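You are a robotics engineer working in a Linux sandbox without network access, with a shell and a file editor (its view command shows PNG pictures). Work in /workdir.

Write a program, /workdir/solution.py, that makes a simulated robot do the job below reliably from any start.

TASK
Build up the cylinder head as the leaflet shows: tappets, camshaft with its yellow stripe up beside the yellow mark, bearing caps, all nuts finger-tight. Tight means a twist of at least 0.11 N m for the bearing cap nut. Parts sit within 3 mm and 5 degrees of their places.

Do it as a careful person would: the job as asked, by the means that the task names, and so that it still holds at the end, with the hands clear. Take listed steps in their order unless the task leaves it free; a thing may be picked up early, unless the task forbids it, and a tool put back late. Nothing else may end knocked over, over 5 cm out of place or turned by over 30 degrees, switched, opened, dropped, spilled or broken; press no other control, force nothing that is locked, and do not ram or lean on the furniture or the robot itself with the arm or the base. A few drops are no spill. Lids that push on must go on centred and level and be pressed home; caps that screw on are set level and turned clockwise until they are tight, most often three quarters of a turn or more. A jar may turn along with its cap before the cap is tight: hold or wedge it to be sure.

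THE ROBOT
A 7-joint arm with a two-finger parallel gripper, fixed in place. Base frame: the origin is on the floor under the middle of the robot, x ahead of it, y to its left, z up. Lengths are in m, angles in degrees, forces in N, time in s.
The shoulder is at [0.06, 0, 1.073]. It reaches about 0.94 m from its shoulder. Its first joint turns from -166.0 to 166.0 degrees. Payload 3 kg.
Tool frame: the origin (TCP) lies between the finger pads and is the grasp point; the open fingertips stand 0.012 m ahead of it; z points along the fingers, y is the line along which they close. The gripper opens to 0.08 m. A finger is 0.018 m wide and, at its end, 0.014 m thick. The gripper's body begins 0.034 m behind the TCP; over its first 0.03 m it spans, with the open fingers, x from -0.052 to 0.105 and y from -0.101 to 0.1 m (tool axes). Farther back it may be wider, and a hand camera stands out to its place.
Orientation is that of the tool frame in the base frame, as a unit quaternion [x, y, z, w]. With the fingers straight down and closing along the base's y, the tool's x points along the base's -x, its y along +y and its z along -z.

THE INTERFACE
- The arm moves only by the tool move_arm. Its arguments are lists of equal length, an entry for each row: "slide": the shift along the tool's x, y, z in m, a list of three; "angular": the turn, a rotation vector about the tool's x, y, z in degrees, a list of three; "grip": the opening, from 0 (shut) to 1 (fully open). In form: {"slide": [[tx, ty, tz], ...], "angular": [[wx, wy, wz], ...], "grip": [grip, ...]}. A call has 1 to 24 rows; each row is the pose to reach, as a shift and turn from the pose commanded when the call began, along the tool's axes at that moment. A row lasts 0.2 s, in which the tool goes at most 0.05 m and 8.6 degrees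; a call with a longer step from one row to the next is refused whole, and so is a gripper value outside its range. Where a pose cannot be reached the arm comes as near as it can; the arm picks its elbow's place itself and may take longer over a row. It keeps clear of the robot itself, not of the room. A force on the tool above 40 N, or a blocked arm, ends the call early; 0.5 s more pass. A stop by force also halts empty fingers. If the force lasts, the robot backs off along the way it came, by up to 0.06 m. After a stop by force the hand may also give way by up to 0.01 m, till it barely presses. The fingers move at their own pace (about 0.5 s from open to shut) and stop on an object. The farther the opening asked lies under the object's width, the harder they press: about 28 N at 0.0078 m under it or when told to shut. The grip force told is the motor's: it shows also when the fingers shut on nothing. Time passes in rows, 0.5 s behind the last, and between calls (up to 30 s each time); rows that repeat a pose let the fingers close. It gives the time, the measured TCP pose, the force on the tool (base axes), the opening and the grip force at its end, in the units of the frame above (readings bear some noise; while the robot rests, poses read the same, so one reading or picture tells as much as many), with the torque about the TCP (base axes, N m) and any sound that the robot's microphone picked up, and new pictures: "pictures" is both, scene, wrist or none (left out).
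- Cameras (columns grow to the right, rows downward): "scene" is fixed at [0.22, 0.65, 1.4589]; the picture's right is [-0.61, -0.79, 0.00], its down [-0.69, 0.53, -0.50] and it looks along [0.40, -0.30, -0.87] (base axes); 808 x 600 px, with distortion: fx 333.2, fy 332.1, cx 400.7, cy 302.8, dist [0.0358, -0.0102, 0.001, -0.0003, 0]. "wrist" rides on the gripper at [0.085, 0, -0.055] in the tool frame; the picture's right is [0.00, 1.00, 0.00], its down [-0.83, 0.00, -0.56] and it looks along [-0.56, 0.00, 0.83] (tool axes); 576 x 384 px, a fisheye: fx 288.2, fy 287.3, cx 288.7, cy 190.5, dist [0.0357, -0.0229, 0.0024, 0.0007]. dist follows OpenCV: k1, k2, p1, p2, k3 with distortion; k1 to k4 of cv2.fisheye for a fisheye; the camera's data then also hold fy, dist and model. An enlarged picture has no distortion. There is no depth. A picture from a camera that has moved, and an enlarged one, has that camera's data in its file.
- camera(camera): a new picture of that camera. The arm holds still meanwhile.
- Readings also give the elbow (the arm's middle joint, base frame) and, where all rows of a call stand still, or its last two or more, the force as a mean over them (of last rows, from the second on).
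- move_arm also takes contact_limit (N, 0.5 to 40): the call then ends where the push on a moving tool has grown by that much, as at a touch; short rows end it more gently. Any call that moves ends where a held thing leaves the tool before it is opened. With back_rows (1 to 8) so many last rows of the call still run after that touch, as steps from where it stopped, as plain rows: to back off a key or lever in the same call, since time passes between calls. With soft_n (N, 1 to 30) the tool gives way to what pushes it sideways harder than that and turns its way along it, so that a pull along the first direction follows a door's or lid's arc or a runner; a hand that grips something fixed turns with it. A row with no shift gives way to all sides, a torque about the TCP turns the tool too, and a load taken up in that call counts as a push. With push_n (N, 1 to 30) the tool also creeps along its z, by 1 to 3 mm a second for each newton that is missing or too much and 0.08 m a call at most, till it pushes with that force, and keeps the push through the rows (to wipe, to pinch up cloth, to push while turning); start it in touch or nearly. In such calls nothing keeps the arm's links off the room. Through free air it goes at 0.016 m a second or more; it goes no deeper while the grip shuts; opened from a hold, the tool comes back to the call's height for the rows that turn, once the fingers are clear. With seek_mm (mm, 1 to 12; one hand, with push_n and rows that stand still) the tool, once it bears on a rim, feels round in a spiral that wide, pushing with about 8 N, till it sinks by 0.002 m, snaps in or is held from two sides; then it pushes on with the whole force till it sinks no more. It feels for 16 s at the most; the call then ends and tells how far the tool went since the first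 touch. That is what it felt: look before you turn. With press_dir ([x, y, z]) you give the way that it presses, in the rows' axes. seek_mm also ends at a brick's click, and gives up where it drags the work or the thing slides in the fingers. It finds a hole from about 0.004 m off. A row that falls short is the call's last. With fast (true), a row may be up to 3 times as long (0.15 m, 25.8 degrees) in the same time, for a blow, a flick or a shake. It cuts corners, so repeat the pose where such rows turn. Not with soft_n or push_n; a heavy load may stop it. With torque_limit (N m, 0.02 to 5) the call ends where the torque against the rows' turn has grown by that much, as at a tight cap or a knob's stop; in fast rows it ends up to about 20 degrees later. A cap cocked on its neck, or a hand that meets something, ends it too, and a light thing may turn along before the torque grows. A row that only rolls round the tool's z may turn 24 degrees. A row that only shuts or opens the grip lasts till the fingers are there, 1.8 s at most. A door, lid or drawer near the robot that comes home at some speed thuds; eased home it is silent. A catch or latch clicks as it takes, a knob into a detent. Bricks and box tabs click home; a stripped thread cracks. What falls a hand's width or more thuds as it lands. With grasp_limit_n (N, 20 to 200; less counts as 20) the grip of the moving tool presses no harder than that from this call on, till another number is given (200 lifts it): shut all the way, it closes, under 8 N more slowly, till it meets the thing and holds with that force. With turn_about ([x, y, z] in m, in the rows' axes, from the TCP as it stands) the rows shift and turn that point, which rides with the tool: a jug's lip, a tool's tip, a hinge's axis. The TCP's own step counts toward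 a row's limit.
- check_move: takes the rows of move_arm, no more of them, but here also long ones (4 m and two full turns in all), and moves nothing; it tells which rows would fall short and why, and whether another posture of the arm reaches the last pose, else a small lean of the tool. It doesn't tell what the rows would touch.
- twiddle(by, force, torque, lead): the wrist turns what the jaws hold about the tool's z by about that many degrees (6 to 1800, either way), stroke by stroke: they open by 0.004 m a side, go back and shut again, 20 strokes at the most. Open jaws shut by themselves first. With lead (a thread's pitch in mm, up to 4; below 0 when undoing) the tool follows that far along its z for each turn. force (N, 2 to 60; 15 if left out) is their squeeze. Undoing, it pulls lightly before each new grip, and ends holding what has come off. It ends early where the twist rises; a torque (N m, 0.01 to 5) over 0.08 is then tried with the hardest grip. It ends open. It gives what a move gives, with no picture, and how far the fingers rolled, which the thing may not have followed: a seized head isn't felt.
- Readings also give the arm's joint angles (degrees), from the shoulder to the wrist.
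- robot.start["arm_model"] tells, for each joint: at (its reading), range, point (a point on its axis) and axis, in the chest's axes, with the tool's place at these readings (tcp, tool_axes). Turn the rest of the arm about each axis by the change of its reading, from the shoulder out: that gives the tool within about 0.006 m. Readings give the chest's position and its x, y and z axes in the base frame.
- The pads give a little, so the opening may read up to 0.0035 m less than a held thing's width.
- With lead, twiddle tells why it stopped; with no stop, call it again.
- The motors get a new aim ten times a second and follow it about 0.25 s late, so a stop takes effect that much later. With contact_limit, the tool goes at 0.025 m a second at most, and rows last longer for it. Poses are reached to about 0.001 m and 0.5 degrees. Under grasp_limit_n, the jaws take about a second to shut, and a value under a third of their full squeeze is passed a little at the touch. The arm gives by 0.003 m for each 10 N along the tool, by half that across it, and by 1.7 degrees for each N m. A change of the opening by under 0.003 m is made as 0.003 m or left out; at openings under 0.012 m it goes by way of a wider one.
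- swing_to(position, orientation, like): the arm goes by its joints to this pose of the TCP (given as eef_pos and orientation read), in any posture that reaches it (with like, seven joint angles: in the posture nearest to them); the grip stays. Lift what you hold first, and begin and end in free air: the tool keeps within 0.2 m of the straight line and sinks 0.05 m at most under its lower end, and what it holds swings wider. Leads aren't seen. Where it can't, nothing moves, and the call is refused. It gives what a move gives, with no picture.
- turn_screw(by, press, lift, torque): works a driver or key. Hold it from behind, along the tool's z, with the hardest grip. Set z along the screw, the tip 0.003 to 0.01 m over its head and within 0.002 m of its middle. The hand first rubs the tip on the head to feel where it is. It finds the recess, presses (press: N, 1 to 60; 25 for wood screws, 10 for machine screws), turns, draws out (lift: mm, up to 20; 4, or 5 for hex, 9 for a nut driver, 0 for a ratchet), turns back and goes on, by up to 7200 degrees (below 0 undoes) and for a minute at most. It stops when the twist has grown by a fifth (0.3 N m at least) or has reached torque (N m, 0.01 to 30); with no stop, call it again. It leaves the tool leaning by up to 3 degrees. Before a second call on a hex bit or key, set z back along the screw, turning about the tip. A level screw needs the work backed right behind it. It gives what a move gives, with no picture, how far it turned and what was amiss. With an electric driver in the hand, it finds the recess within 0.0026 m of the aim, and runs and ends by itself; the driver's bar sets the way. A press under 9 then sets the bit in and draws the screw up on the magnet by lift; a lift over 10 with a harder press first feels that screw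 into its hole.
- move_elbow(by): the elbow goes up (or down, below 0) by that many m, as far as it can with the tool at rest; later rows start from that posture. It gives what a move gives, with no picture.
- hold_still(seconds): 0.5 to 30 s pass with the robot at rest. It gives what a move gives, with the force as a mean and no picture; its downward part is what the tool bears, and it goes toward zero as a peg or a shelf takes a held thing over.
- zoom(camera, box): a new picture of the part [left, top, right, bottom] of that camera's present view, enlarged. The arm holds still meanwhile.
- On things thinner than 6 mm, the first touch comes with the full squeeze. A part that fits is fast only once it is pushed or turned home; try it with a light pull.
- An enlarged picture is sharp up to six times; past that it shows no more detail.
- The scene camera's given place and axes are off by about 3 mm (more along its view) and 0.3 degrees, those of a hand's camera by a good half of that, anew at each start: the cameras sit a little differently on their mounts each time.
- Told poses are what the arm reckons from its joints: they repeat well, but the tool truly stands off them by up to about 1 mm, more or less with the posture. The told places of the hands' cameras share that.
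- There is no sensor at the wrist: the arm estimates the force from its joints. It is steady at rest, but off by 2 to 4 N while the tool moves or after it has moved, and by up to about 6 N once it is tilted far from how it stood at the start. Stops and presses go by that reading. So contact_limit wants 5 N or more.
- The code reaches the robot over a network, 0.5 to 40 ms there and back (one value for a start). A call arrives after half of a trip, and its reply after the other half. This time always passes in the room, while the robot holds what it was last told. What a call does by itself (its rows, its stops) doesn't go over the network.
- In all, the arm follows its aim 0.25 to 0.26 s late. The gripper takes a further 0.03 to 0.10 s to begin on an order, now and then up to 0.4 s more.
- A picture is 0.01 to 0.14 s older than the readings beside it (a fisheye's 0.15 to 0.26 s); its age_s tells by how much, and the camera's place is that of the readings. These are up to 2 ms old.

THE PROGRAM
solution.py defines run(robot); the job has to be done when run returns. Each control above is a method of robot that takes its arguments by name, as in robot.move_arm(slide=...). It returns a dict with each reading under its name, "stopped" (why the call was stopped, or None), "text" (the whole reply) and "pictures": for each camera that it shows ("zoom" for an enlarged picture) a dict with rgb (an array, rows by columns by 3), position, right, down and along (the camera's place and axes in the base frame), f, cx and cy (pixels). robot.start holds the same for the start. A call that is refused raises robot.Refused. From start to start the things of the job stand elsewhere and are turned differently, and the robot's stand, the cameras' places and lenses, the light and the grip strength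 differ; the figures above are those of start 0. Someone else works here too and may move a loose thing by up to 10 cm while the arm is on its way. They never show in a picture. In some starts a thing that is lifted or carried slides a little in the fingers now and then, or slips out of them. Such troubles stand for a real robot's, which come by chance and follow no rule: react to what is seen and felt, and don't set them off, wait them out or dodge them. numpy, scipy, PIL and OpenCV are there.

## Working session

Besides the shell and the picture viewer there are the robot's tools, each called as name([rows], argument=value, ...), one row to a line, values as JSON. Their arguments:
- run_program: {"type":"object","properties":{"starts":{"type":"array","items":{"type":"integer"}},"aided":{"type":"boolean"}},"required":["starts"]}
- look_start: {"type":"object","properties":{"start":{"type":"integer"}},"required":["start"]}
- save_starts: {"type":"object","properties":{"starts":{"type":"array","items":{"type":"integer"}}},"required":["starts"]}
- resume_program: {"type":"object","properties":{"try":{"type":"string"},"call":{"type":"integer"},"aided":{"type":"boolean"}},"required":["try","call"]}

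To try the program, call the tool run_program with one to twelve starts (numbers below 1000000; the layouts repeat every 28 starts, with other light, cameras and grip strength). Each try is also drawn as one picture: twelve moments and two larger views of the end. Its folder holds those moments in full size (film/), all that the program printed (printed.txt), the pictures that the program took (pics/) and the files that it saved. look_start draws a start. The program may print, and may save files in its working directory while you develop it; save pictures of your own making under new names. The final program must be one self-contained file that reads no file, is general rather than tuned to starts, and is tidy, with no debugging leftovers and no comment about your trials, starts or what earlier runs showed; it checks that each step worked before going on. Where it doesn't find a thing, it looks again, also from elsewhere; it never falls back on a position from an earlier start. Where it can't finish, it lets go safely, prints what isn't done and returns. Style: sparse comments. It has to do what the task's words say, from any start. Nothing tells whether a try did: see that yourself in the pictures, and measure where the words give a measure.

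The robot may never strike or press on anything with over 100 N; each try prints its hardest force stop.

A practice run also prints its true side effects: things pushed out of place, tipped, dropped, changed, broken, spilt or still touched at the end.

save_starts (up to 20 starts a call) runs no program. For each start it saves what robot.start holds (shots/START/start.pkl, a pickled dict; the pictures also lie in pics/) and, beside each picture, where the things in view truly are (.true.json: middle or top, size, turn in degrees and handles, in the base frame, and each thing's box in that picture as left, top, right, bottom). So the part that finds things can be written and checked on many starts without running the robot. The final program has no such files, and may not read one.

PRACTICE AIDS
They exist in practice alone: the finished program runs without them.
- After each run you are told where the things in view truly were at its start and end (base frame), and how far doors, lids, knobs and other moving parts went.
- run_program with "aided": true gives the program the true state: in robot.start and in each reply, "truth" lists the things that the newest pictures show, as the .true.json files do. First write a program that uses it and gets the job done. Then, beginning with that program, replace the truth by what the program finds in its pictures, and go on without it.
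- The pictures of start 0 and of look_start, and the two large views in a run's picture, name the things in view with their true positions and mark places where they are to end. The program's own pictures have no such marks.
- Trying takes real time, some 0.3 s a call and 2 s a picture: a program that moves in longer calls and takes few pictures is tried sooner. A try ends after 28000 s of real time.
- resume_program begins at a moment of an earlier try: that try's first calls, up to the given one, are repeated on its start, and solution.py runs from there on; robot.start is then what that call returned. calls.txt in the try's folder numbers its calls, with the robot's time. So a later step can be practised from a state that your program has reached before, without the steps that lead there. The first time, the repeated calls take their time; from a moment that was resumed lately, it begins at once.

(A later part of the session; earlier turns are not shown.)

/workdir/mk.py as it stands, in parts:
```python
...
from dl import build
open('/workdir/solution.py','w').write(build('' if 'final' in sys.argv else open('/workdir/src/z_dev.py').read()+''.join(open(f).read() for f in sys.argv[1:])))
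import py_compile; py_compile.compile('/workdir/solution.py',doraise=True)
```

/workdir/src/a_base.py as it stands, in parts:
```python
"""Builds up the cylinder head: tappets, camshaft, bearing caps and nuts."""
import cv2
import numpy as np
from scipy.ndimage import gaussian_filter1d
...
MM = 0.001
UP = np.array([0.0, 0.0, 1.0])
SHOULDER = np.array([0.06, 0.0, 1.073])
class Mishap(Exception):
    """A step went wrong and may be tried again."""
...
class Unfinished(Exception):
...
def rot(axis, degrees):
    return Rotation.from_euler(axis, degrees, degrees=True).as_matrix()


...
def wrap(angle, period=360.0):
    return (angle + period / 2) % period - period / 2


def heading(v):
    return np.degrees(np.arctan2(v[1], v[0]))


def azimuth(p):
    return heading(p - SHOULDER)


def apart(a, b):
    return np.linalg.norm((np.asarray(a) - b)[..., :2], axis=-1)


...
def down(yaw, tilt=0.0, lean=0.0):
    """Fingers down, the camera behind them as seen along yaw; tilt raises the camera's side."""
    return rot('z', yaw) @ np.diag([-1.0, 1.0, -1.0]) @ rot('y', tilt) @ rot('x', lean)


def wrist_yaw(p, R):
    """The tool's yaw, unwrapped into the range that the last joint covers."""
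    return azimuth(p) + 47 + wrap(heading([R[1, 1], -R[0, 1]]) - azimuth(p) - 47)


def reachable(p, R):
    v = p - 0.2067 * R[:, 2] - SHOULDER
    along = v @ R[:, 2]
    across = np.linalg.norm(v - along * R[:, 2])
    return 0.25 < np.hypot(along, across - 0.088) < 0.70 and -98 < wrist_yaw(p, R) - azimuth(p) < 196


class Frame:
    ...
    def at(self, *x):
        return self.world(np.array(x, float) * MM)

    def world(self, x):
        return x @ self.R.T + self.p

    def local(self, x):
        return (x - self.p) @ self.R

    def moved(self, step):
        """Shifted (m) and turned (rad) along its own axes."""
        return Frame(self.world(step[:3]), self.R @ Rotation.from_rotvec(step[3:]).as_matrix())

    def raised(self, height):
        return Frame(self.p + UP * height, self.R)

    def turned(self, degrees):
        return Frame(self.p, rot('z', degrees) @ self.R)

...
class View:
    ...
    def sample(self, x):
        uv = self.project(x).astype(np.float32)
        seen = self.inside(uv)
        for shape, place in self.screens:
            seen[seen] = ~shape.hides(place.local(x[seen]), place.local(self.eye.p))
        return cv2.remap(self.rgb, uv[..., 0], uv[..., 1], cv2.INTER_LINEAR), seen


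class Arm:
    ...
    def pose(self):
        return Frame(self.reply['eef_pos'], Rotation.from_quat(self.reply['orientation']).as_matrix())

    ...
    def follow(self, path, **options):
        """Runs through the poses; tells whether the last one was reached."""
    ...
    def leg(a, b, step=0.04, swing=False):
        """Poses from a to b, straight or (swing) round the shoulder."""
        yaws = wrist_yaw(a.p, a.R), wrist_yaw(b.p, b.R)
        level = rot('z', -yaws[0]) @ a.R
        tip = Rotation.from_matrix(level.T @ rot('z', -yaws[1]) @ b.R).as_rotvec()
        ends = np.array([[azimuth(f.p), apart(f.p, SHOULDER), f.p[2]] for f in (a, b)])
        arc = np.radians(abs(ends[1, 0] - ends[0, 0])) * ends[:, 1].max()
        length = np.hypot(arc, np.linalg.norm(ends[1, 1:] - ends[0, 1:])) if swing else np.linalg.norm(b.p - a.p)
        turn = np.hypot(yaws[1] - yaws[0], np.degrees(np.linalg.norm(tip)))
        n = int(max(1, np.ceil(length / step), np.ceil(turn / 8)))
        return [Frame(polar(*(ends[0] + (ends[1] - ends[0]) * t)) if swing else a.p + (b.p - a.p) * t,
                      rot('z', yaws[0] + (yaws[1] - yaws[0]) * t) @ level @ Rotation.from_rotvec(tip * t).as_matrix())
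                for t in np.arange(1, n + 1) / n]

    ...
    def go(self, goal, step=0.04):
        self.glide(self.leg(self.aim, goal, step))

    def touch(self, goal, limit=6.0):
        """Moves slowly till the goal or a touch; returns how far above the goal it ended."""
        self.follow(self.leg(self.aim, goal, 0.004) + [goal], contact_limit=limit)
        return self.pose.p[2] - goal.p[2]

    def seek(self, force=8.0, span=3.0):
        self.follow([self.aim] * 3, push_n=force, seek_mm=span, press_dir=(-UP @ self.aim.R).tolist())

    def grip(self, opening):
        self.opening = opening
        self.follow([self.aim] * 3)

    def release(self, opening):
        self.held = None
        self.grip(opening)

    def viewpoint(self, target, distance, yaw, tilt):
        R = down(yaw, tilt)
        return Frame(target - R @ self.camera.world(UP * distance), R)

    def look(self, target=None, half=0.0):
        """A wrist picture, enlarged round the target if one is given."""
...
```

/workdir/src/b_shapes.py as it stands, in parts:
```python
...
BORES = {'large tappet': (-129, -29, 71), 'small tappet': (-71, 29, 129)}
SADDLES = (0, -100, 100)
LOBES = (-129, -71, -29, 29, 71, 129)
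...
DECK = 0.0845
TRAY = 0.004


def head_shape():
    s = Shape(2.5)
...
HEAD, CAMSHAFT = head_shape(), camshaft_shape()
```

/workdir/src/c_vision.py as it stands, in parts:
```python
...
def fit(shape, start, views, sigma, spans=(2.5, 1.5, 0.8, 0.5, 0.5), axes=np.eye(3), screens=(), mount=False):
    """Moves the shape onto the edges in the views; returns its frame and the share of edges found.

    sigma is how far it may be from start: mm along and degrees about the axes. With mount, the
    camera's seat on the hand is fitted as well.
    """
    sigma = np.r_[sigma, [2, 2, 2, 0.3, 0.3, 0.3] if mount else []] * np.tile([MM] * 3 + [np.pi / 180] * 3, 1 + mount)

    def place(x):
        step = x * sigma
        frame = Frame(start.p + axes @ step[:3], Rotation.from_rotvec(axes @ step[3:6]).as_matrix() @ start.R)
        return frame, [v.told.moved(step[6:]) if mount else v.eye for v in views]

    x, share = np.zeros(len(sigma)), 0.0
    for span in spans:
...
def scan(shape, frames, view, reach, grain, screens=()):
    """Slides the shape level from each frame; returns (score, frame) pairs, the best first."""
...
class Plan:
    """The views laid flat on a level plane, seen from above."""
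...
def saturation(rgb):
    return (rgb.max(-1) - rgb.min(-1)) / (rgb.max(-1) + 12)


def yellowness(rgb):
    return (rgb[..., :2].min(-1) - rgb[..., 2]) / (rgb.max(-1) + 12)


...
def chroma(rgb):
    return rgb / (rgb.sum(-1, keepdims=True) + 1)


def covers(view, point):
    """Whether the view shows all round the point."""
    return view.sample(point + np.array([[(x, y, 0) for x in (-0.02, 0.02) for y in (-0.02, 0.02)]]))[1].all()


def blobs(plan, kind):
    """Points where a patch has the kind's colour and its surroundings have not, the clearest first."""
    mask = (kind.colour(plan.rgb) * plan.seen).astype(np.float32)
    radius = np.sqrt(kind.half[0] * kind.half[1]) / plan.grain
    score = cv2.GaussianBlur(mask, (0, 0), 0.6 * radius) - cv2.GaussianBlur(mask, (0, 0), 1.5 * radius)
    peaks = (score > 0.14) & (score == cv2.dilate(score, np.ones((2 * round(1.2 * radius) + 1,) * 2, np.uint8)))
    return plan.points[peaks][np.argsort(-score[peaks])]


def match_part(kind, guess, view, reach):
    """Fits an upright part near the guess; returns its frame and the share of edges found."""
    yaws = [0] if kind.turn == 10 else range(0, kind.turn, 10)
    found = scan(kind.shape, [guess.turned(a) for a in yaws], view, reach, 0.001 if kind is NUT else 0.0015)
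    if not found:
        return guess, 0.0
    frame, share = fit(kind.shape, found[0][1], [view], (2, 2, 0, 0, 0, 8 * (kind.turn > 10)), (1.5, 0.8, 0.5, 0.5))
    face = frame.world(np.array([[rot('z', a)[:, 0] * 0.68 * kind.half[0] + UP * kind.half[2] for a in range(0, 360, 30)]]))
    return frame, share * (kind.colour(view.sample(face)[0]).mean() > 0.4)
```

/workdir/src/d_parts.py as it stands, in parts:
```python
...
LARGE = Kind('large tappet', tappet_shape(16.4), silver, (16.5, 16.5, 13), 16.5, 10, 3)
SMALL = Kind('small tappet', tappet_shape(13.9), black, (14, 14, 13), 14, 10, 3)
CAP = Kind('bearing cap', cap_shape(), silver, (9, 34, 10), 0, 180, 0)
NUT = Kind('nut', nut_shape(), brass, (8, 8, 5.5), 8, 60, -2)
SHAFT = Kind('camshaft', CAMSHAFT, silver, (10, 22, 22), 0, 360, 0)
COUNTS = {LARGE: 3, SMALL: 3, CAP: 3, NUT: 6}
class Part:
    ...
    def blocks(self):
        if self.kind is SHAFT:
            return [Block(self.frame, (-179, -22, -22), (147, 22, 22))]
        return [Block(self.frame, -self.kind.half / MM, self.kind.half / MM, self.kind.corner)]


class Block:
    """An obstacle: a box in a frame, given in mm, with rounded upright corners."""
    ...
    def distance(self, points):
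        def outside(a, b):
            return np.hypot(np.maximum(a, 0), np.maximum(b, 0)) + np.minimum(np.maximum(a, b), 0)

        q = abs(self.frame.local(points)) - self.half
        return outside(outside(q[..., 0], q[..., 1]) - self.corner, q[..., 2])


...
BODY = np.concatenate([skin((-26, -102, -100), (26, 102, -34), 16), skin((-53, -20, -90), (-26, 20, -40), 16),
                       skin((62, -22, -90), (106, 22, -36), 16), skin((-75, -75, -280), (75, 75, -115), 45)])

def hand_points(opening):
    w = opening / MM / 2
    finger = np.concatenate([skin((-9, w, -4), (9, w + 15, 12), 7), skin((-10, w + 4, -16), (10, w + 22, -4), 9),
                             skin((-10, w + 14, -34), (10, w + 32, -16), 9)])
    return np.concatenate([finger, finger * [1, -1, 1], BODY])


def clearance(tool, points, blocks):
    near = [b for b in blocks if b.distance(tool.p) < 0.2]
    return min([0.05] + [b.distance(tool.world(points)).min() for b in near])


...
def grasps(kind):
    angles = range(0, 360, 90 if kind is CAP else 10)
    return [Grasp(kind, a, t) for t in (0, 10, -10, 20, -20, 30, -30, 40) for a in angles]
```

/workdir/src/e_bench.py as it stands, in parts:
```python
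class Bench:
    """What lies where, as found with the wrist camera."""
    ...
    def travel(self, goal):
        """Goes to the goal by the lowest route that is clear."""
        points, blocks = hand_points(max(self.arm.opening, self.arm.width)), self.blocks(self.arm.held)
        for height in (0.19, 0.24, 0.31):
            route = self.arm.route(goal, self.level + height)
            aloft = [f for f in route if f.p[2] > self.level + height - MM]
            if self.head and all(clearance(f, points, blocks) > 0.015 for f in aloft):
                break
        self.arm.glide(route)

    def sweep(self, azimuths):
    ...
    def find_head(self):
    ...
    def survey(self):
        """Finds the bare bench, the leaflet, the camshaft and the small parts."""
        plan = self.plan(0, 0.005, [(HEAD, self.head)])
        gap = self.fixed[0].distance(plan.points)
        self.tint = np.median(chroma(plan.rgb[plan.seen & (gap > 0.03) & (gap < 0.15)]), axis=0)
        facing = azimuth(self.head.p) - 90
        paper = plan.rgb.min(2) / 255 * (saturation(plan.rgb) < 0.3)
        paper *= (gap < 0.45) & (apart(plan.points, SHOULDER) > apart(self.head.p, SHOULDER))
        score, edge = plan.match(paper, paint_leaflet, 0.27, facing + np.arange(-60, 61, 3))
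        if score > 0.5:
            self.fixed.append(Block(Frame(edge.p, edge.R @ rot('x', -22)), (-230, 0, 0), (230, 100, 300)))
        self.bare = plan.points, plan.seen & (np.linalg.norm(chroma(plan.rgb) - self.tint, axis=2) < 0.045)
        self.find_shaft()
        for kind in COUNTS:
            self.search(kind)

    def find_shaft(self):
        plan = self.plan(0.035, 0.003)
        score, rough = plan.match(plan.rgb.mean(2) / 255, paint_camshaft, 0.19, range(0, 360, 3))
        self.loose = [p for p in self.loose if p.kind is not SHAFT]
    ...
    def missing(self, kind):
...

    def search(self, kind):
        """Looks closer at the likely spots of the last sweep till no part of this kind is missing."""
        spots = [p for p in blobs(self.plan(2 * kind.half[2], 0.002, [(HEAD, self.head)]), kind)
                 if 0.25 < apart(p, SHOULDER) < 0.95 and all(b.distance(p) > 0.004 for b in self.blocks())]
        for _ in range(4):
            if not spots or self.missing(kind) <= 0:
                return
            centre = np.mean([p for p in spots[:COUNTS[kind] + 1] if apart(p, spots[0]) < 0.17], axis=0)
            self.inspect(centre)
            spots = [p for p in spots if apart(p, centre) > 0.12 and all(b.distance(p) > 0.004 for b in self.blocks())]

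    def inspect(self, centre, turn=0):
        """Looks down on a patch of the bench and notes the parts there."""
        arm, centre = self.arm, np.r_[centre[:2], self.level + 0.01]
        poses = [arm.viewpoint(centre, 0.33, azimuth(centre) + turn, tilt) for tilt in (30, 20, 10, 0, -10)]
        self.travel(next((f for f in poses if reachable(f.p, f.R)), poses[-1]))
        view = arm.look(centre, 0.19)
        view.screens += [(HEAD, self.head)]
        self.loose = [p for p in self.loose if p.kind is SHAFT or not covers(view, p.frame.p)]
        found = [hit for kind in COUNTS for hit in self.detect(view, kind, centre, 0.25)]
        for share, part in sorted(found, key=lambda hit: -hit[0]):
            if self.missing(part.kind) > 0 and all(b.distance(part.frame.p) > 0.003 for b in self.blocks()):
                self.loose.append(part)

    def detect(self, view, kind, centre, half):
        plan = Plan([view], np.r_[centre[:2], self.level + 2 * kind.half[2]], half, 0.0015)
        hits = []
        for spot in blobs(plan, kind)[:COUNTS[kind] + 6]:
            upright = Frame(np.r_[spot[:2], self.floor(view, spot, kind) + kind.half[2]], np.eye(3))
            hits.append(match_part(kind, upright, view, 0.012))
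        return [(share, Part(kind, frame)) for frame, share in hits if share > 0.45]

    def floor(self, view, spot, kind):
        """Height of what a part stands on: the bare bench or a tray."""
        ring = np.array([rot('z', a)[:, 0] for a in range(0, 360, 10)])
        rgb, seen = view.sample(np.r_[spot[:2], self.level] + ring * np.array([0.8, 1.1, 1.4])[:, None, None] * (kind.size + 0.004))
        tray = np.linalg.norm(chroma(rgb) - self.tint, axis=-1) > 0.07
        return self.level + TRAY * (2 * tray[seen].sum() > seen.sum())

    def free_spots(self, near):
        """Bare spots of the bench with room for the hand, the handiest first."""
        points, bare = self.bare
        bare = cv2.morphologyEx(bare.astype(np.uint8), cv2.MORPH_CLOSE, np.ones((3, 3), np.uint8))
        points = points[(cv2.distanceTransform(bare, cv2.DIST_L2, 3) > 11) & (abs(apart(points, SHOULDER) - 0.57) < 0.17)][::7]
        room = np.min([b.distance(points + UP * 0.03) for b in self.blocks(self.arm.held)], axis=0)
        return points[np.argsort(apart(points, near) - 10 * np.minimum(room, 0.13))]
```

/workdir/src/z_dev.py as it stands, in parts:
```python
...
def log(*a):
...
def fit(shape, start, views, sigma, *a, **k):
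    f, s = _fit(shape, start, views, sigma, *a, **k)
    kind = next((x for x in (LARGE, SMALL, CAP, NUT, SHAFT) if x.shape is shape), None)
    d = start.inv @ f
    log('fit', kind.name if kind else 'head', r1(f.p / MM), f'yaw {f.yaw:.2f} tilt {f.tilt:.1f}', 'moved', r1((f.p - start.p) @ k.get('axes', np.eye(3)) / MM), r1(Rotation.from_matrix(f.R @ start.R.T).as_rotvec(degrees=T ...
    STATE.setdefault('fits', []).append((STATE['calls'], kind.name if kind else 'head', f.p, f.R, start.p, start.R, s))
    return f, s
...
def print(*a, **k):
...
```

```bash
cd /workdir && python3 - <<'E'
f='/workdir/src/e_bench.py'; s=open(f).read()
a=s.index('    def search(self, kind):'); b=s.index('    def free_spots')
s=s[:a]+'''    def search(self, kind):
        """Looks closer at the likely spots of the last sweep till no part of this kind is missing."""
        spots = self.spots(self.plan(2 * kind.half[2], 0.002, [(HEAD, self.head)]), kind)
        for _ in range(4):
            spots = [p for p in spots if all(b.distance(p) > 0.004 for b in self.blocks())]
            if not spots or self.missing(kind) <= 0:
                return
            centre = np.mean([p for p in spots[:COUNTS[kind] + 1] if apart(p, spots[0]) < 0.17], axis=0)
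            self.inspect(centre)
            spots = [p for p in spots if apart(p, centre) > 0.12]

    def inspect(self, centre, turn=0):
        """Looks down on a patch of the bench and notes the parts there."""
        arm, centre = self.arm, np.r_[centre[:2], self.level + 0.01]
        poses = [arm.viewpoint(centre, 0.33, azimuth(centre) + turn, tilt) for tilt in (30, 20, 10, 0, -10)]
        self.travel(next((f for f in poses if reachable(f)), poses[-1]))
        view = arm.look(centre, 0.19)
        view.screens += [(HEAD, self.head)]
        self.loose = [p for p in self.loose if p.kind is SHAFT or not covers(view, p.frame.p)]
        hits = []
        for kind in COUNTS:
            plan = Plan([view], np.r_[centre[:2], self.level + 2 * kind.half[2]], 0.25, 0.0015)
            for spot in self.spots(plan, kind)[:COUNTS[kind] + 6]:
                hits.append((kind, *match_part(kind, self.standing(kind, spot, view), view, 0.012)))
        for kind, frame, share in sorted(hits, key=lambda hit: -hit[2]):
            if share > 0.5 and self.missing(kind) > 0 and all(b.distance(frame.p) > 0.003 for b in self.blocks()):
                self.loose.append(Part(kind, frame))

    def ground(self, rgb):
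        """Which colours are the bench's, and which a tray's."""
        off = np.linalg.norm(chroma(rgb) - self.tint, axis=-1)
        return off < 0.05, (off > 0.07) & (saturation(rgb) > 0.35)

    def spots(self, plan, kind):
        """Patches of the kind's colour amid bench or tray."""
        window = (2 * round((kind.size + 0.02) / plan.grain) + 1,) * 2
        amid = cv2.blur((np.any(self.ground(plan.rgb), axis=0) * plan.seen).astype(np.float32), window)
        amid = amid > 0.55 * cv2.blur(plan.seen.astype(np.float32), window)
        return blobs(plan, kind, amid & (abs(apart(plan.points, SHOULDER) - 0.6) < 0.36))

    def standing(self, kind, spot, view):
        """The frame of a part that stands at the spot, on the bare bench or in a tray."""
        ring = np.array([[rot('z', a)[:, 0] * k for a in range(0, 360, 10)] for k in (0.8, 1.1, 1.4)])
        rgb, seen = view.sample(np.r_[spot[:2], self.level] + ring * (kind.size + 0.004))
        bench, tray = (mask[seen].sum() for mask in self.ground(rgb))
        return Frame(np.r_[spot[:2], self.level + TRAY * (tray > bench) + kind.half[2]], np.eye(3))

    def measure_shaft(self, rough):
        """The camshaft's frame, its z through the stripe, or None if it isn't near the rough one."""
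        arm, screens = self.arm, [(HEAD, self.head)]
        level = Frame(rough.p, rot('z', rough.yaw))
        self.travel(arm.viewpoint(level.at(-16, 0, 0), 0.3, azimuth(level.p) + 40, 32))
        views = [arm.look(level.at(-16, 0, 0), 0.19)]
        guesses = [level.turned(a).raised(dz * MM) for a in np.arange(-4, 4.1, 1) for dz in (-8, 0, 8)]
        found = scan(CAMSHAFT, guesses, views[0], 0.016, 0.002, screens)
        frame, share = fit(CAMSHAFT, found[0][1], views, (3, 3, 6, 0, 2, 2), axes=level.R, screens=screens)
        if share < 0.45:
            return None
        arm.go(arm.viewpoint(frame.at(-150, 0, 0), 0.22, azimuth(level.p) + 40, 32))
        views.append(arm.look(frame.at(-140, 0, 0), 0.06))
        frame, share = fit(CAMSHAFT, frame, views, (2, 2, 4, 0, 2, 1), (1.5, 0.8, 0.5), level.R, screens)
        angles = np.arange(-85, 85.1, 0.5)
        rim = np.array([[rot('x', a) @ (x * MM, 0, 22.3 * MM) for a in angles] for x in (-175.5, -173.5, -171.5)])
        yellow = yellowness(views[1].sample(frame.world(rim))[0]).mean(0)
        stripe = yellow > max(0.35, 0.5 * yellow.max())
        roll = angles[stripe].mean() if stripe.sum() > 8 else 179.0
        return Frame(frame.p, frame.R @ rot('x', roll)) if share > 0.45 else None

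    def room(self, tool, opening, but=None):
        """How clear the hand is of everything at this pose; below zero if it can't be there."""
        points = hand_points(opening)
        if (not reachable(tool) or not reachable(tool.raised(HOVER))
                or tool.world(points)[:, 2].min() < self.level + 0.002 or tool.world(BODY)[:, 2].min() < self.level + 0.015):
            return -1.0
        return clearance(tool, points, self.blocks(but))

'''+s[b:]
s=s.replace("self.bare = plan.points, plan.seen & (np.linalg.norm(chroma(plan.rgb) - self.tint, axis=2) < 0.045)","self.bare = plan.points, plan.seen & self.ground(plan.rgb)[0]")
s=s.replace("self.blocks(self.arm.held)","self.blocks()")
open(f,'w').write(s)
f='/workdir/src/a_base.py'; s=open(f).read()
s=s.replace('''def wrist_yaw(p, R):
    """The tool's yaw, unwrapped into the range that the last joint covers."""
    return azimuth(p) + 47 + wrap(heading([R[1, 1], -R[0, 1]]) - azimuth(p) - 47)


def reachable(p, R):
    v = p - 0.2067 * R[:, 2] - SHOULDER
    along = v @ R[:, 2]
    across = np.linalg.norm(v - along * R[:, 2])
    return 0.25 < np.hypot(along, across - 0.088) < 0.70 and -98 < wrist_yaw(p, R) - azimuth(p) < 196
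''','''def twist(tool):
    """The tool's yaw against the way from the shoulder, within the range of the last joint."""
    return 47 + wrap(heading([tool.R[1, 1], -tool.R[0, 1]]) - azimuth(tool.p) - 47)


def reachable(tool):
    v = tool.local(SHOULDER) + 0.2067 * UP
    return 0.25 < np.hypot(v[2], np.hypot(v[0], v[1]) - 0.088) < 0.70 and -98 < twist(tool) < 196
''').replace("yaws = wrist_yaw(a.p, a.R), wrist_yaw(b.p, b.R)","yaws = [azimuth(f.p) + twist(f) for f in (a, b)]")
open(f,'w').write(s)
f='/workdir/src/c_vision.py'; s=open(f).read()
s=s.replace("def blobs(plan, kind):","def blobs(plan, kind, region):").replace("peaks = (score > 0.14) & (","peaks = region & (score > 0.14) & (")
s=s.replace("[2, 2, 2, 0.3, 0.3, 0.3]","[2, 2, 4, 0.3, 0.3, 0.3]")
s=s.replace("""    yaws = [0] if kind.turn == 10 else range(0, kind.turn, 10)
""","""    yaws = np.arange(0, kind.turn, 10) - kind.turn // 20 * 10
""")
s=s.replace("return frame, share * (kind.colour(view.sample(face)[0]).mean() > 0.4)","rgb, seen = view.sample(face)\n    return frame, share * ((kind.colour(rgb) * seen).mean() > 0.4)")
open(f,'w').write(s)
f='/workdir/src/b_shapes.py'; s=open(f).read()
s=s.replace("TRAY = 0.004\n","TRAY = 0.004\nHOVER = 0.045\nPITCH = 0.00125\n")
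open(f,'w').write(s)
f='/workdir/src/d_parts.py'; s=open(f).read()
s=s.replace("""            return [Block(self.frame, (-179, -22, -22), (147, 22, 22))]
""","""            level = Frame(self.frame.p, rot('z', self.frame.yaw))
            spans = [(-179, -161, 22), (-161, 147, 12), (-114, -86, 15.5)] + [(x - 6, x + 6, 22) for x in LOBES]
            return [Block(Frame(self.frame.at((a + b) / 2, 0, 0), level.R @ rot('y', 90)),
                          (-r, -r, (a - b) / 2), (r, r, (b - a) / 2), r * MM) for a, b, r in spans]
""")
s=s.replace("def hand_points(opening):","@functools.lru_cache\ndef hand_points(opening):")
open(f,'w').write(s)
f='/workdir/src/a_base.py'; s=open(f).read()
s=s.replace("import cv2\n","import functools\n\nimport cv2\n")
open(f,'w').write(s)
f='/workdir/src/z_dev.py'; s=open(f).read()
s=s.replace("    log('fit',","    if np.ndim(s) or s > 0.45 or sigma[2]: log('fit',")
open(f,'w').write(s)
E
cat > src/f_job.py <<'E'
class Job:
    def __init__(self, robot):
        self.arm = Arm(robot)
        self.bench = Bench(self.arm)
        self.hold = None

    def seat(self, x, y, z):
        """A place on the head, facing the way that suits the wrist."""
        head = self.bench.head
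        places = [Frame(head.at(x, y, z), head.R).turned(a) for a in (0, 180)]
        return min(places, key=lambda f: abs(wrap(f.yaw - azimuth(f.p) - 70)))

    def choose(self, kind):
        """The handiest loose part of this kind and the way to take it."""
        best = (np.inf, None, None)
        for grasp in sorted(grasps(kind), key=lambda g: g.cost):
            for part in [p for p in self.bench.loose if p.kind is kind]:
                tool = grasp.tool(part.frame)
                cost = grasp.cost + abs(twist(tool) - 90) / 20 + 20 * apart(tool.p, SHOULDER)
                cost += sum(15 + 40 * (abs(wrap(yaw - tool.yaw, 180)) < 25) for yaw in part.tried)
                if cost < best[0]:
                    room = self.bench.room(tool, grasp.opening, part)
                    cost += 3 * max(0, 14 - room / MM)
                    if room > 0.002 and cost < best[0]:
                        best = (cost, part, grasp)
        return best[1:]

    def take(self, kind):
        """Picks up a part of this kind so that it can be fitted."""
        arm, bench = self.arm, self.bench
        for _ in range(6):
            part, grasp = self.choose(kind)
            if part is None:
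                self.look_for(kind)
                continue
            arm.opening = grasp.opening
            bench.travel(grasp.tool(part.frame).raised(HOVER))
            frame, share = match_part(kind, part.frame, arm.look(part.frame.p, kind.size + 0.012), 0.009)
            if share < 0.5:
                bench.loose.remove(part)
                bench.inspect(part.frame.p)
                continue
            part.frame = frame
            self.close_on(part, grasp)
            if grasp.final:
                return
            self.set_down()
        raise Mishap(f'no {kind.name} could be taken')

    def close_on(self, part, grasp):
        arm, tool = self.arm, grasp.tool(part.frame)
        part.tried.append(tool.yaw)
        arm.go(tool.raised(part.kind.half[2] + 0.012))
        if arm.touch(tool) > 0.005:
            raise Mishap(f'the fingers met something above a {part.kind.name}')
        arm.grip(0)
        if not -2.5 * MM < arm.width - grasp.width < (3.5 if part.kind is NUT else 1.5) * MM:
            arm.grip(grasp.opening)
            raise Mishap(f'the fingers missed a {part.kind.name}')
        turn = 90 if grasp.width == CAP.least else 30 * (part.kind is NUT and arm.width > 13.5 * MM)
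        self.lift(part, Frame(part.frame.p, rot('z', part.frame.yaw + grasp.angle + turn)))

    def lift(self, part, frame):
        """Takes over a part that the fingers have closed on."""
        self.hold = self.arm.pose.inv @ frame
        self.hold.p[1] = 0
        self.bench.loose.remove(part)
        self.arm.held = part
        self.arm.go(self.arm.aim.raised(0.03), 0.015)

    def check_hold(self):
        """Sees how the part sits in the fingers by now."""
        arm, kind = self.arm, self.arm.held.kind
        expected = arm.pose @ self.hold
        view = arm.look(expected.p, kind.size + 0.008)
        fits = [fit(kind.shape, expected.raised(-dz * MM), [view], (1, 0.5, 3, 0.3, 3, 0.3), (2, 1.2, 0.7, 0.5), arm.pose.R)
                for dz in (0, 3, 6)]
        frame, share = max(fits, key=lambda f: f[1])
        if share > 0.4:
            self.hold = arm.pose.inv @ frame

    def tool_for(self, place):
        return place @ self.hold.inv

    def set_down(self):
        """Stands the held part on a free spot of the bench."""
        arm, bench, part = self.arm, self.bench, self.arm.held
        now = arm.pose @ self.hold
        opening = min(0.08, arm.width + 0.012)
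        for spot in bench.free_spots(now.p)[:40]:
            place = Frame(spot + UP * part.kind.half[2], rot('z', now.yaw + azimuth(spot) - azimuth(now.p)))
            if bench.room(self.tool_for(place).raised(TRAY), opening) > 0.01:
                break
        else:
            raise Unfinished(f'no free spot to put down a {part.kind.name}')
        bench.travel(self.tool_for(place).raised(0.025))
        self.check_hold()
        arm.go(self.tool_for(place).raised(0.008))
        arm.touch(self.tool_for(place).raised(-0.003), 5)
        arm.release(opening)
        bench.loose.append(Part(part.kind, place))
        arm.go(arm.aim.raised(HOVER))

    def look_for(self, kind):
        bench = self.bench
        bench.loose = [p for p in bench.loose if p.kind is not kind]
        self.arm.opening = 0.08
        bench.views = bench.sweep([azimuth(bench.head.p) + a for a in range(-68, 69, 27)])
        bench.search(kind)

    def lower(self, seat, entry, end):
        """Brings the held part down over its seat from entry to end (m above it); returns its height."""
        arm = self.arm
        self.bench.travel(self.tool_for(seat).raised(entry + 0.014))
        self.check_hold()
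        arm.go(self.tool_for(seat).raised(entry + 0.004))
        if arm.touch(self.tool_for(seat).raised(end)) > 0.0035:
            arm.seek()
        return (arm.pose @ self.hold).p[2] - seat.p[2]

    def sight(self, kind, seat, heights):
        """Where a part is that was left at its seat, or None."""
        arm, bench = self.arm, self.bench
        view = arm.look(seat.p + UP * np.mean(heights) * MM, kind.size + 0.012)
        screens = [(HEAD, bench.head)] + [(CAMSHAFT, p.frame) for p in bench.fitted if p.kind is SHAFT]
        yaws = range(0, 60, 10) if kind is NUT else [0]
        guesses = [seat.raised(h * MM).turned(a) for h in heights for a in yaws]
        sigma = (0.5, 0.5, 2, 1, 1, 10 if kind is NUT else 0.5)
        fits = [fit(kind.shape, f, [view], sigma, (1.5, 0.8, 0.5), screens=screens)
                for _, f in scan(kind.shape, guesses, view, 0.0007, 0.0007, screens)[:3]]
        frame, share = max(fits, key=lambda f: f[1])
        return frame if share > 0.4 else None

    def confirm(self, kind, seat, entry):
        """Notes the part as fitted if it sits home, else as loose again."""
        frame = self.sight(kind, seat, np.arange(-2, entry / MM + 3, 1.0))
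        if frame and frame.p[2] - seat.p[2] < 0.002:
            self.bench.fitted.append(Part(kind, frame))
            return
        if frame:
            self.bench.loose.append(Part(kind, frame))
        raise Mishap(f'a {kind.name} did not go home')

    def fit_tappet(self, kind, x):
        arm, seat = self.arm, self.seat(x, 0, -4.5)
        self.take(kind)
        if self.lower(seat, 0.0175, 0.0125) > 0.016:
            raise Mishap(f'a {kind.name} did not enter its bore')
        arm.release(kind.least + 0.012)
        arm.go(arm.aim.raised(HOVER - 0.005))
        self.confirm(kind, seat, 0.0175)

    def fit_cap(self, x):
        arm, seat = self.arm, self.seat(x, 0, 34.5)
        self.take(CAP)
        if self.lower(seat, 0.03, -0.0015) > 0.02:
            raise Mishap('a bearing cap did not go onto its studs')
        arm.release(0.08)
        arm.go(arm.aim.raised(HOVER))
        self.confirm(CAP, seat, 0.03)

    def shaft_move(self, part, seat):
        """Tool poses to take the camshaft and to lay it in, rolled as near to stripe up as they allow."""
        def poses(frame, yaw):
            found = []
            for lean in np.arange(-34, 34.1, 1):
                R = rot('z', frame.yaw) @ rot('x', lean) @ down(yaw)
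                tool = Frame(frame.at(-31, 0, 0) - 0.005 * R[:, 2], R)
                room = self.bench.room(tool, 0.042, part)
                if room > 0.001:
                    found.append((abs(lean) / 10 + abs(twist(tool) - 50) / 50 + max(0, 10 - room / MM), lean, tool))
            return found

        roll = np.degrees(np.arctan2(part.frame.R[2, 1], part.frame.R[2, 2]))
        moves = [(a[0] + b[0] + 2 * abs(roll + b[1] - a[1]), a[2], b[2])
                 for yaw in (0, 180) for ends in [poses(seat, yaw)] for a in poses(part.frame, yaw) for b in ends]
        if not moves:
            raise Unfinished('the camshaft lies where the hand cannot take it')
        return min(moves, key=lambda m: m[0])[1:]

    def fit_shaft(self):
        arm, bench = self.arm, self.bench
        seat = Frame(bench.head.at(0, 0, 24), bench.head.R)
        for _ in range(8):
            part = next((p for p in bench.loose if p.kind is SHAFT), None)
            frame = part and bench.measure_shaft(part.frame)
            if not frame:
                arm.opening = 0.08
                bench.views = bench.sweep([azimuth(bench.head.p) + a for a in range(-54, 55, 27)])
                bench.find_shaft()
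                continue
            part.frame = frame
            home = all(np.linalg.norm(frame.at(x, 0, 0) - seat.at(x, 0, 0)) < 0.0028 for x in (-100, 100))
            if home and frame.tilt < 2:
                bench.loose.remove(part)
                bench.fitted.append(part)
                return
            start, end = self.shaft_move(part, seat)
            arm.opening = 0.042
            bench.travel(start.raised(HOVER))
            view = arm.look(frame.at(-31, 0, 0), 0.07)
            seen, share = fit(CAMSHAFT, frame, [view], (2, 2, 0.5, 0, 0, 1), axes=rot('z', frame.yaw), screens=[(HEAD, bench.head)])
            if share < 0.45:
                continue
            start = seen @ frame.inv @ start
            arm.go(start.raised(0.025))
            if arm.touch(start) > 0.004:
                raise Mishap('the fingers met something above the camshaft')
            arm.grip(0)
            if not 0.027 < arm.width < 0.039:
                arm.grip(0.05)
                raise Mishap('the fingers missed the camshaft')
            self.lift(part, seen)
            place = Frame(seat.p, (end @ self.hold).R)
            place.R = seat.R @ rot('x', np.degrees(np.arctan2(place.R[2, 1], place.R[2, 2])))
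            if not home:
                bench.travel(self.tool_for(place).raised(0.045))
            self.check_shaft_hold()
            arm.go(self.tool_for(place).raised(0.018))
            arm.go(self.tool_for(place).raised(0.016))
            arm.touch(self.tool_for(place).raised(-0.004), 8)
            arm.release(0.042)
            part.frame = place
            bench.loose.append(part)
            arm.go(arm.aim.raised(HOVER), 0.02)
        raise Mishap('the camshaft does not lie home with its stripe up')

    def check_shaft_hold(self):
        arm = self.arm
        expected, view = arm.pose @ self.hold, arm.look()
        fits = [fit(CAMSHAFT, Frame(expected.p + arm.pose.R[:, 2] * dz * MM, expected.R), [view], (1.5, 0.5, 3, 0, 3, 0.5),
                    axes=arm.pose.R) for dz in (0, 3)]
        frame, share = max(fits, key=lambda f: f[1])
        if share > 0.4:
            self.hold = arm.pose.inv @ frame

    def fit_nut(self, x, y):
        arm, seat = self.arm, self.seat(x, y, 49.5)
        self.take(NUT)
        if self.lower(seat, 0.0105, 0.005) > 0.009:
            raise Mishap('a nut did not go onto its stud')
        arm.release(0.023)
        arm.go(arm.aim.raised(0.035))
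        frame = self.sight(NUT, seat, np.arange(0, 13, 1.0))
        if not frame:
            raise Mishap('a nut is not on its stud')
        self.screw(seat, frame)
        arm.go(arm.aim.raised(0.035))
        self.confirm(NUT, seat, 0.0105)

    def screw(self, seat, nut):
        """Runs a nut down stroke by stroke, till the shut fingers ride up on its corners."""
        arm, yaw, height = self.arm, nut.yaw, nut.p[2] - seat.p[2]
        facing = azimuth(seat.p)

        def tool(yaw, height):
            return Frame(seat.p + UP * (max(height, 0) + 0.0098), down(yaw))

        for stroke in range(16):
            yaw = facing + 160 + wrap(yaw - facing - 160, 60)
            arm.spin(tool(yaw, height))
            if stroke == 0:
                arm.touch(tool(yaw, height))
            arm.grip(0)
            flats = arm.width
            for turn in [220] if height > 0.0022 else [30] * 7:
                yaw, height = yaw - turn, height - PITCH * turn / 360
                arm.spin(tool(yaw, height))
                if arm.width > flats + 0.0005:
                    arm.grip(0.023)
                    return
                flats = min(flats, arm.width)
            arm.grip(0.023)
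        raise Mishap('a nut does not get tight')

    def insist(self, name, step, *args):
        for _ in range(5):
            try:
                return step(*args)
            except Mishap as mishap:
                print(f'{name}: {mishap}')
                self.recover(mishap)
        raise Unfinished(f'{name} failed repeatedly')

    def recover(self, mishap):
        arm = self.arm
        try:
            where = arm.pose.p
            arm.follow(arm.leg(arm.aim, arm.aim.raised(HOVER)))
            if arm.held:
                self.set_down()
            else:
                arm.opening = 0.08
                self.bench.inspect(where)
        except Mishap as again:
            print(again)

    def run(self):
        self.bench.find_head()
        self.bench.survey()
        for kind in (LARGE, SMALL):
            for x in BORES[kind.name]:
                self.insist(kind.name, self.fit_tappet, kind, x)
        self.insist('camshaft', self.fit_shaft)
        for x in SADDLES:
            self.insist('bearing cap', self.fit_cap, x)
        for x in SADDLES:
            for y in (-24, 24):
                self.insist('nut', self.fit_nut, x, y)
        self.arm.go(self.arm.aim.raised(0.08))


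def run(robot):
    Job(robot).run()
E
python3 - <<'E'
f='/workdir/src/a_base.py'; s=open(f).read()
s=s.replace('''    def touch(self, goal''','''    def spin(self, goal):
        """Rolls the wrist to the goal, in the long rows that a plain roll allows."""
        start, turn = self.aim, twist(goal) - twist(self.aim)
        n = int(abs(turn) / 23) + 1
        path = [start.moved(np.r_[0, 0, 0, 0, 0, -np.radians(turn) * t]) for t in np.arange(1, n + 1) / n]
        self.follow([Frame(start.p + (goal.p - start.p) * (i + 1) / n, f.R) for i, f in enumerate(path)] + [goal])

    def touch(self, goal''')
open(f,'w').write(s)
f='/workdir/src/f_job.py'; s=open(f).read()
s=s.replace("""            arm.spin(tool(yaw, height))
            if stroke == 0:
                arm.touch(tool(yaw, height))
""","""            if stroke == 0:
                arm.go(tool(yaw, height + 0.012))
                arm.touch(tool(yaw, height))
            else:
                arm.spin(tool(yaw, height))
""")
open(f,'w').write(s)
E
python3 mk.py && python3 -c "import solution" && rm -f log.txt
```

```text
(no output)
```

run_program(starts=[6], aided=true)

```text
start 6: the program ran to its end; ended at 437 s after 219 calls; force stops 0; side effects: none; picture: runs/018_start6/film.png
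truly, at the start (base frame, m): large silver tappet middle [0.224, 0.563, 0.757], turned -43.0 degrees; small black tappet middle [0.276, 0.514, 0.757], turned -43.0 degrees; large silver tappet middle [0.323, 0.563, 0.757], turned -43.0 degrees; small black tappet middle [0.27, 0.613, 0.757], turned -43.0 degrees; large silver tappet middle [0.317, 0.662, 0.757], turned -43.0 degrees; small black tappet middle [0.369, 0.613, 0.757], turned -43.0 degrees; camshaft middle [0.332, 0.27, 0.769], turned -53.0 degrees; bearing cap middle [0.707, 0.252, 0.754], turned -63.0 degrees; bearing cap middle [0.73, 0.203, 0.754], turned -68.0 degrees; bearing cap middle [0.753, 0.154, 0.754], turned -64.0 degrees; bearing cap nut middle [0.635, 0.219, 0.749], turned -65.0 degrees; bearing cap nut middle [0.59, 0.198, 0.749], turned -56.0 degrees; bearing cap nut middle [0.658, 0.17, 0.749], turned -48.0 degrees; bearing cap nut middle [0.612, 0.149, 0.749], turned -39.0 degrees; bearing cap nut middle [0.68, 0.121, 0.749], turned -31.0 degrees; bearing cap nut middle [0.635, 0.1, 0.749], turned -22.0 degrees
truly, at the end (base frame, m): large silver tappet middle [0.355, 0.468, 0.82], turned -78.0 degrees; small black tappet middle [0.276, 0.514, 0.757], turned -43.0 degrees; large silver tappet middle [0.496, 0.325, 0.831], turned -68.0 degrees; small black tappet middle [0.27, 0.613, 0.757], turned -43.0 degrees; large silver tappet middle [0.426, 0.397, 0.82], turned -78.0 degrees; small black tappet middle [0.369, 0.613, 0.757], turned -43.0 degrees; camshaft middle [0.332, 0.27, 0.769], turned -53.0 degrees; bearing cap middle [0.707, 0.252, 0.754], turned -63.0 degrees; bearing cap middle [0.73, 0.203, 0.754], turned -68.0 degrees; bearing cap middle [0.753, 0.154, 0.754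], turned -64.0 degrees; bearing cap nut middle [0.635, 0.219, 0.749], turned -65.0 degrees; bearing cap nut middle [0.59, 0.198, 0.749], turned -56.0 degrees; bearing cap nut middle [0.658, 0.17, 0.749], turned -48.0 degrees; bearing cap nut middle [0.612, 0.149, 0.749], turned -39.0 degrees; bearing cap nut middle [0.68, 0.121, 0.749], turned -31.0 degrees; bearing cap nut middle [0.635, 0.1, 0.749], turned -22.0 degrees
large tappet: a large tappet did not go home
large tappet: the arm was stopped on its way
large tappet: the arm was stopped on its way
large tappet: no large tappet could be taken
large tappet: the arm was stopped on its way
Traceback (most recent call last):
  File "solution.py", line 1256, in run
    _run(Spy(robot))
    ~~~~^^^^^^^^^^^^
  File "solution.py", line 1201, in run
    Job(robot).run()
    ~~~~~~~~~~~~~~^^
  File "solution.py", line 1190, in run
    self.insist(kind.name, self.fit_tappet, kind, x)
    ~~~~~~~~~~~^^^^^^^^^^^^^^^^^^^^^^^^^^^^^^^^^^^^^
  File "solution.py", line 1170, in insist
    raise Unfinished(f'{name} failed repeatedly')
<run_path>.Unfinished: large tappet failed repeatedly

real 335 cpu 71 loose 13 fitted 2
```

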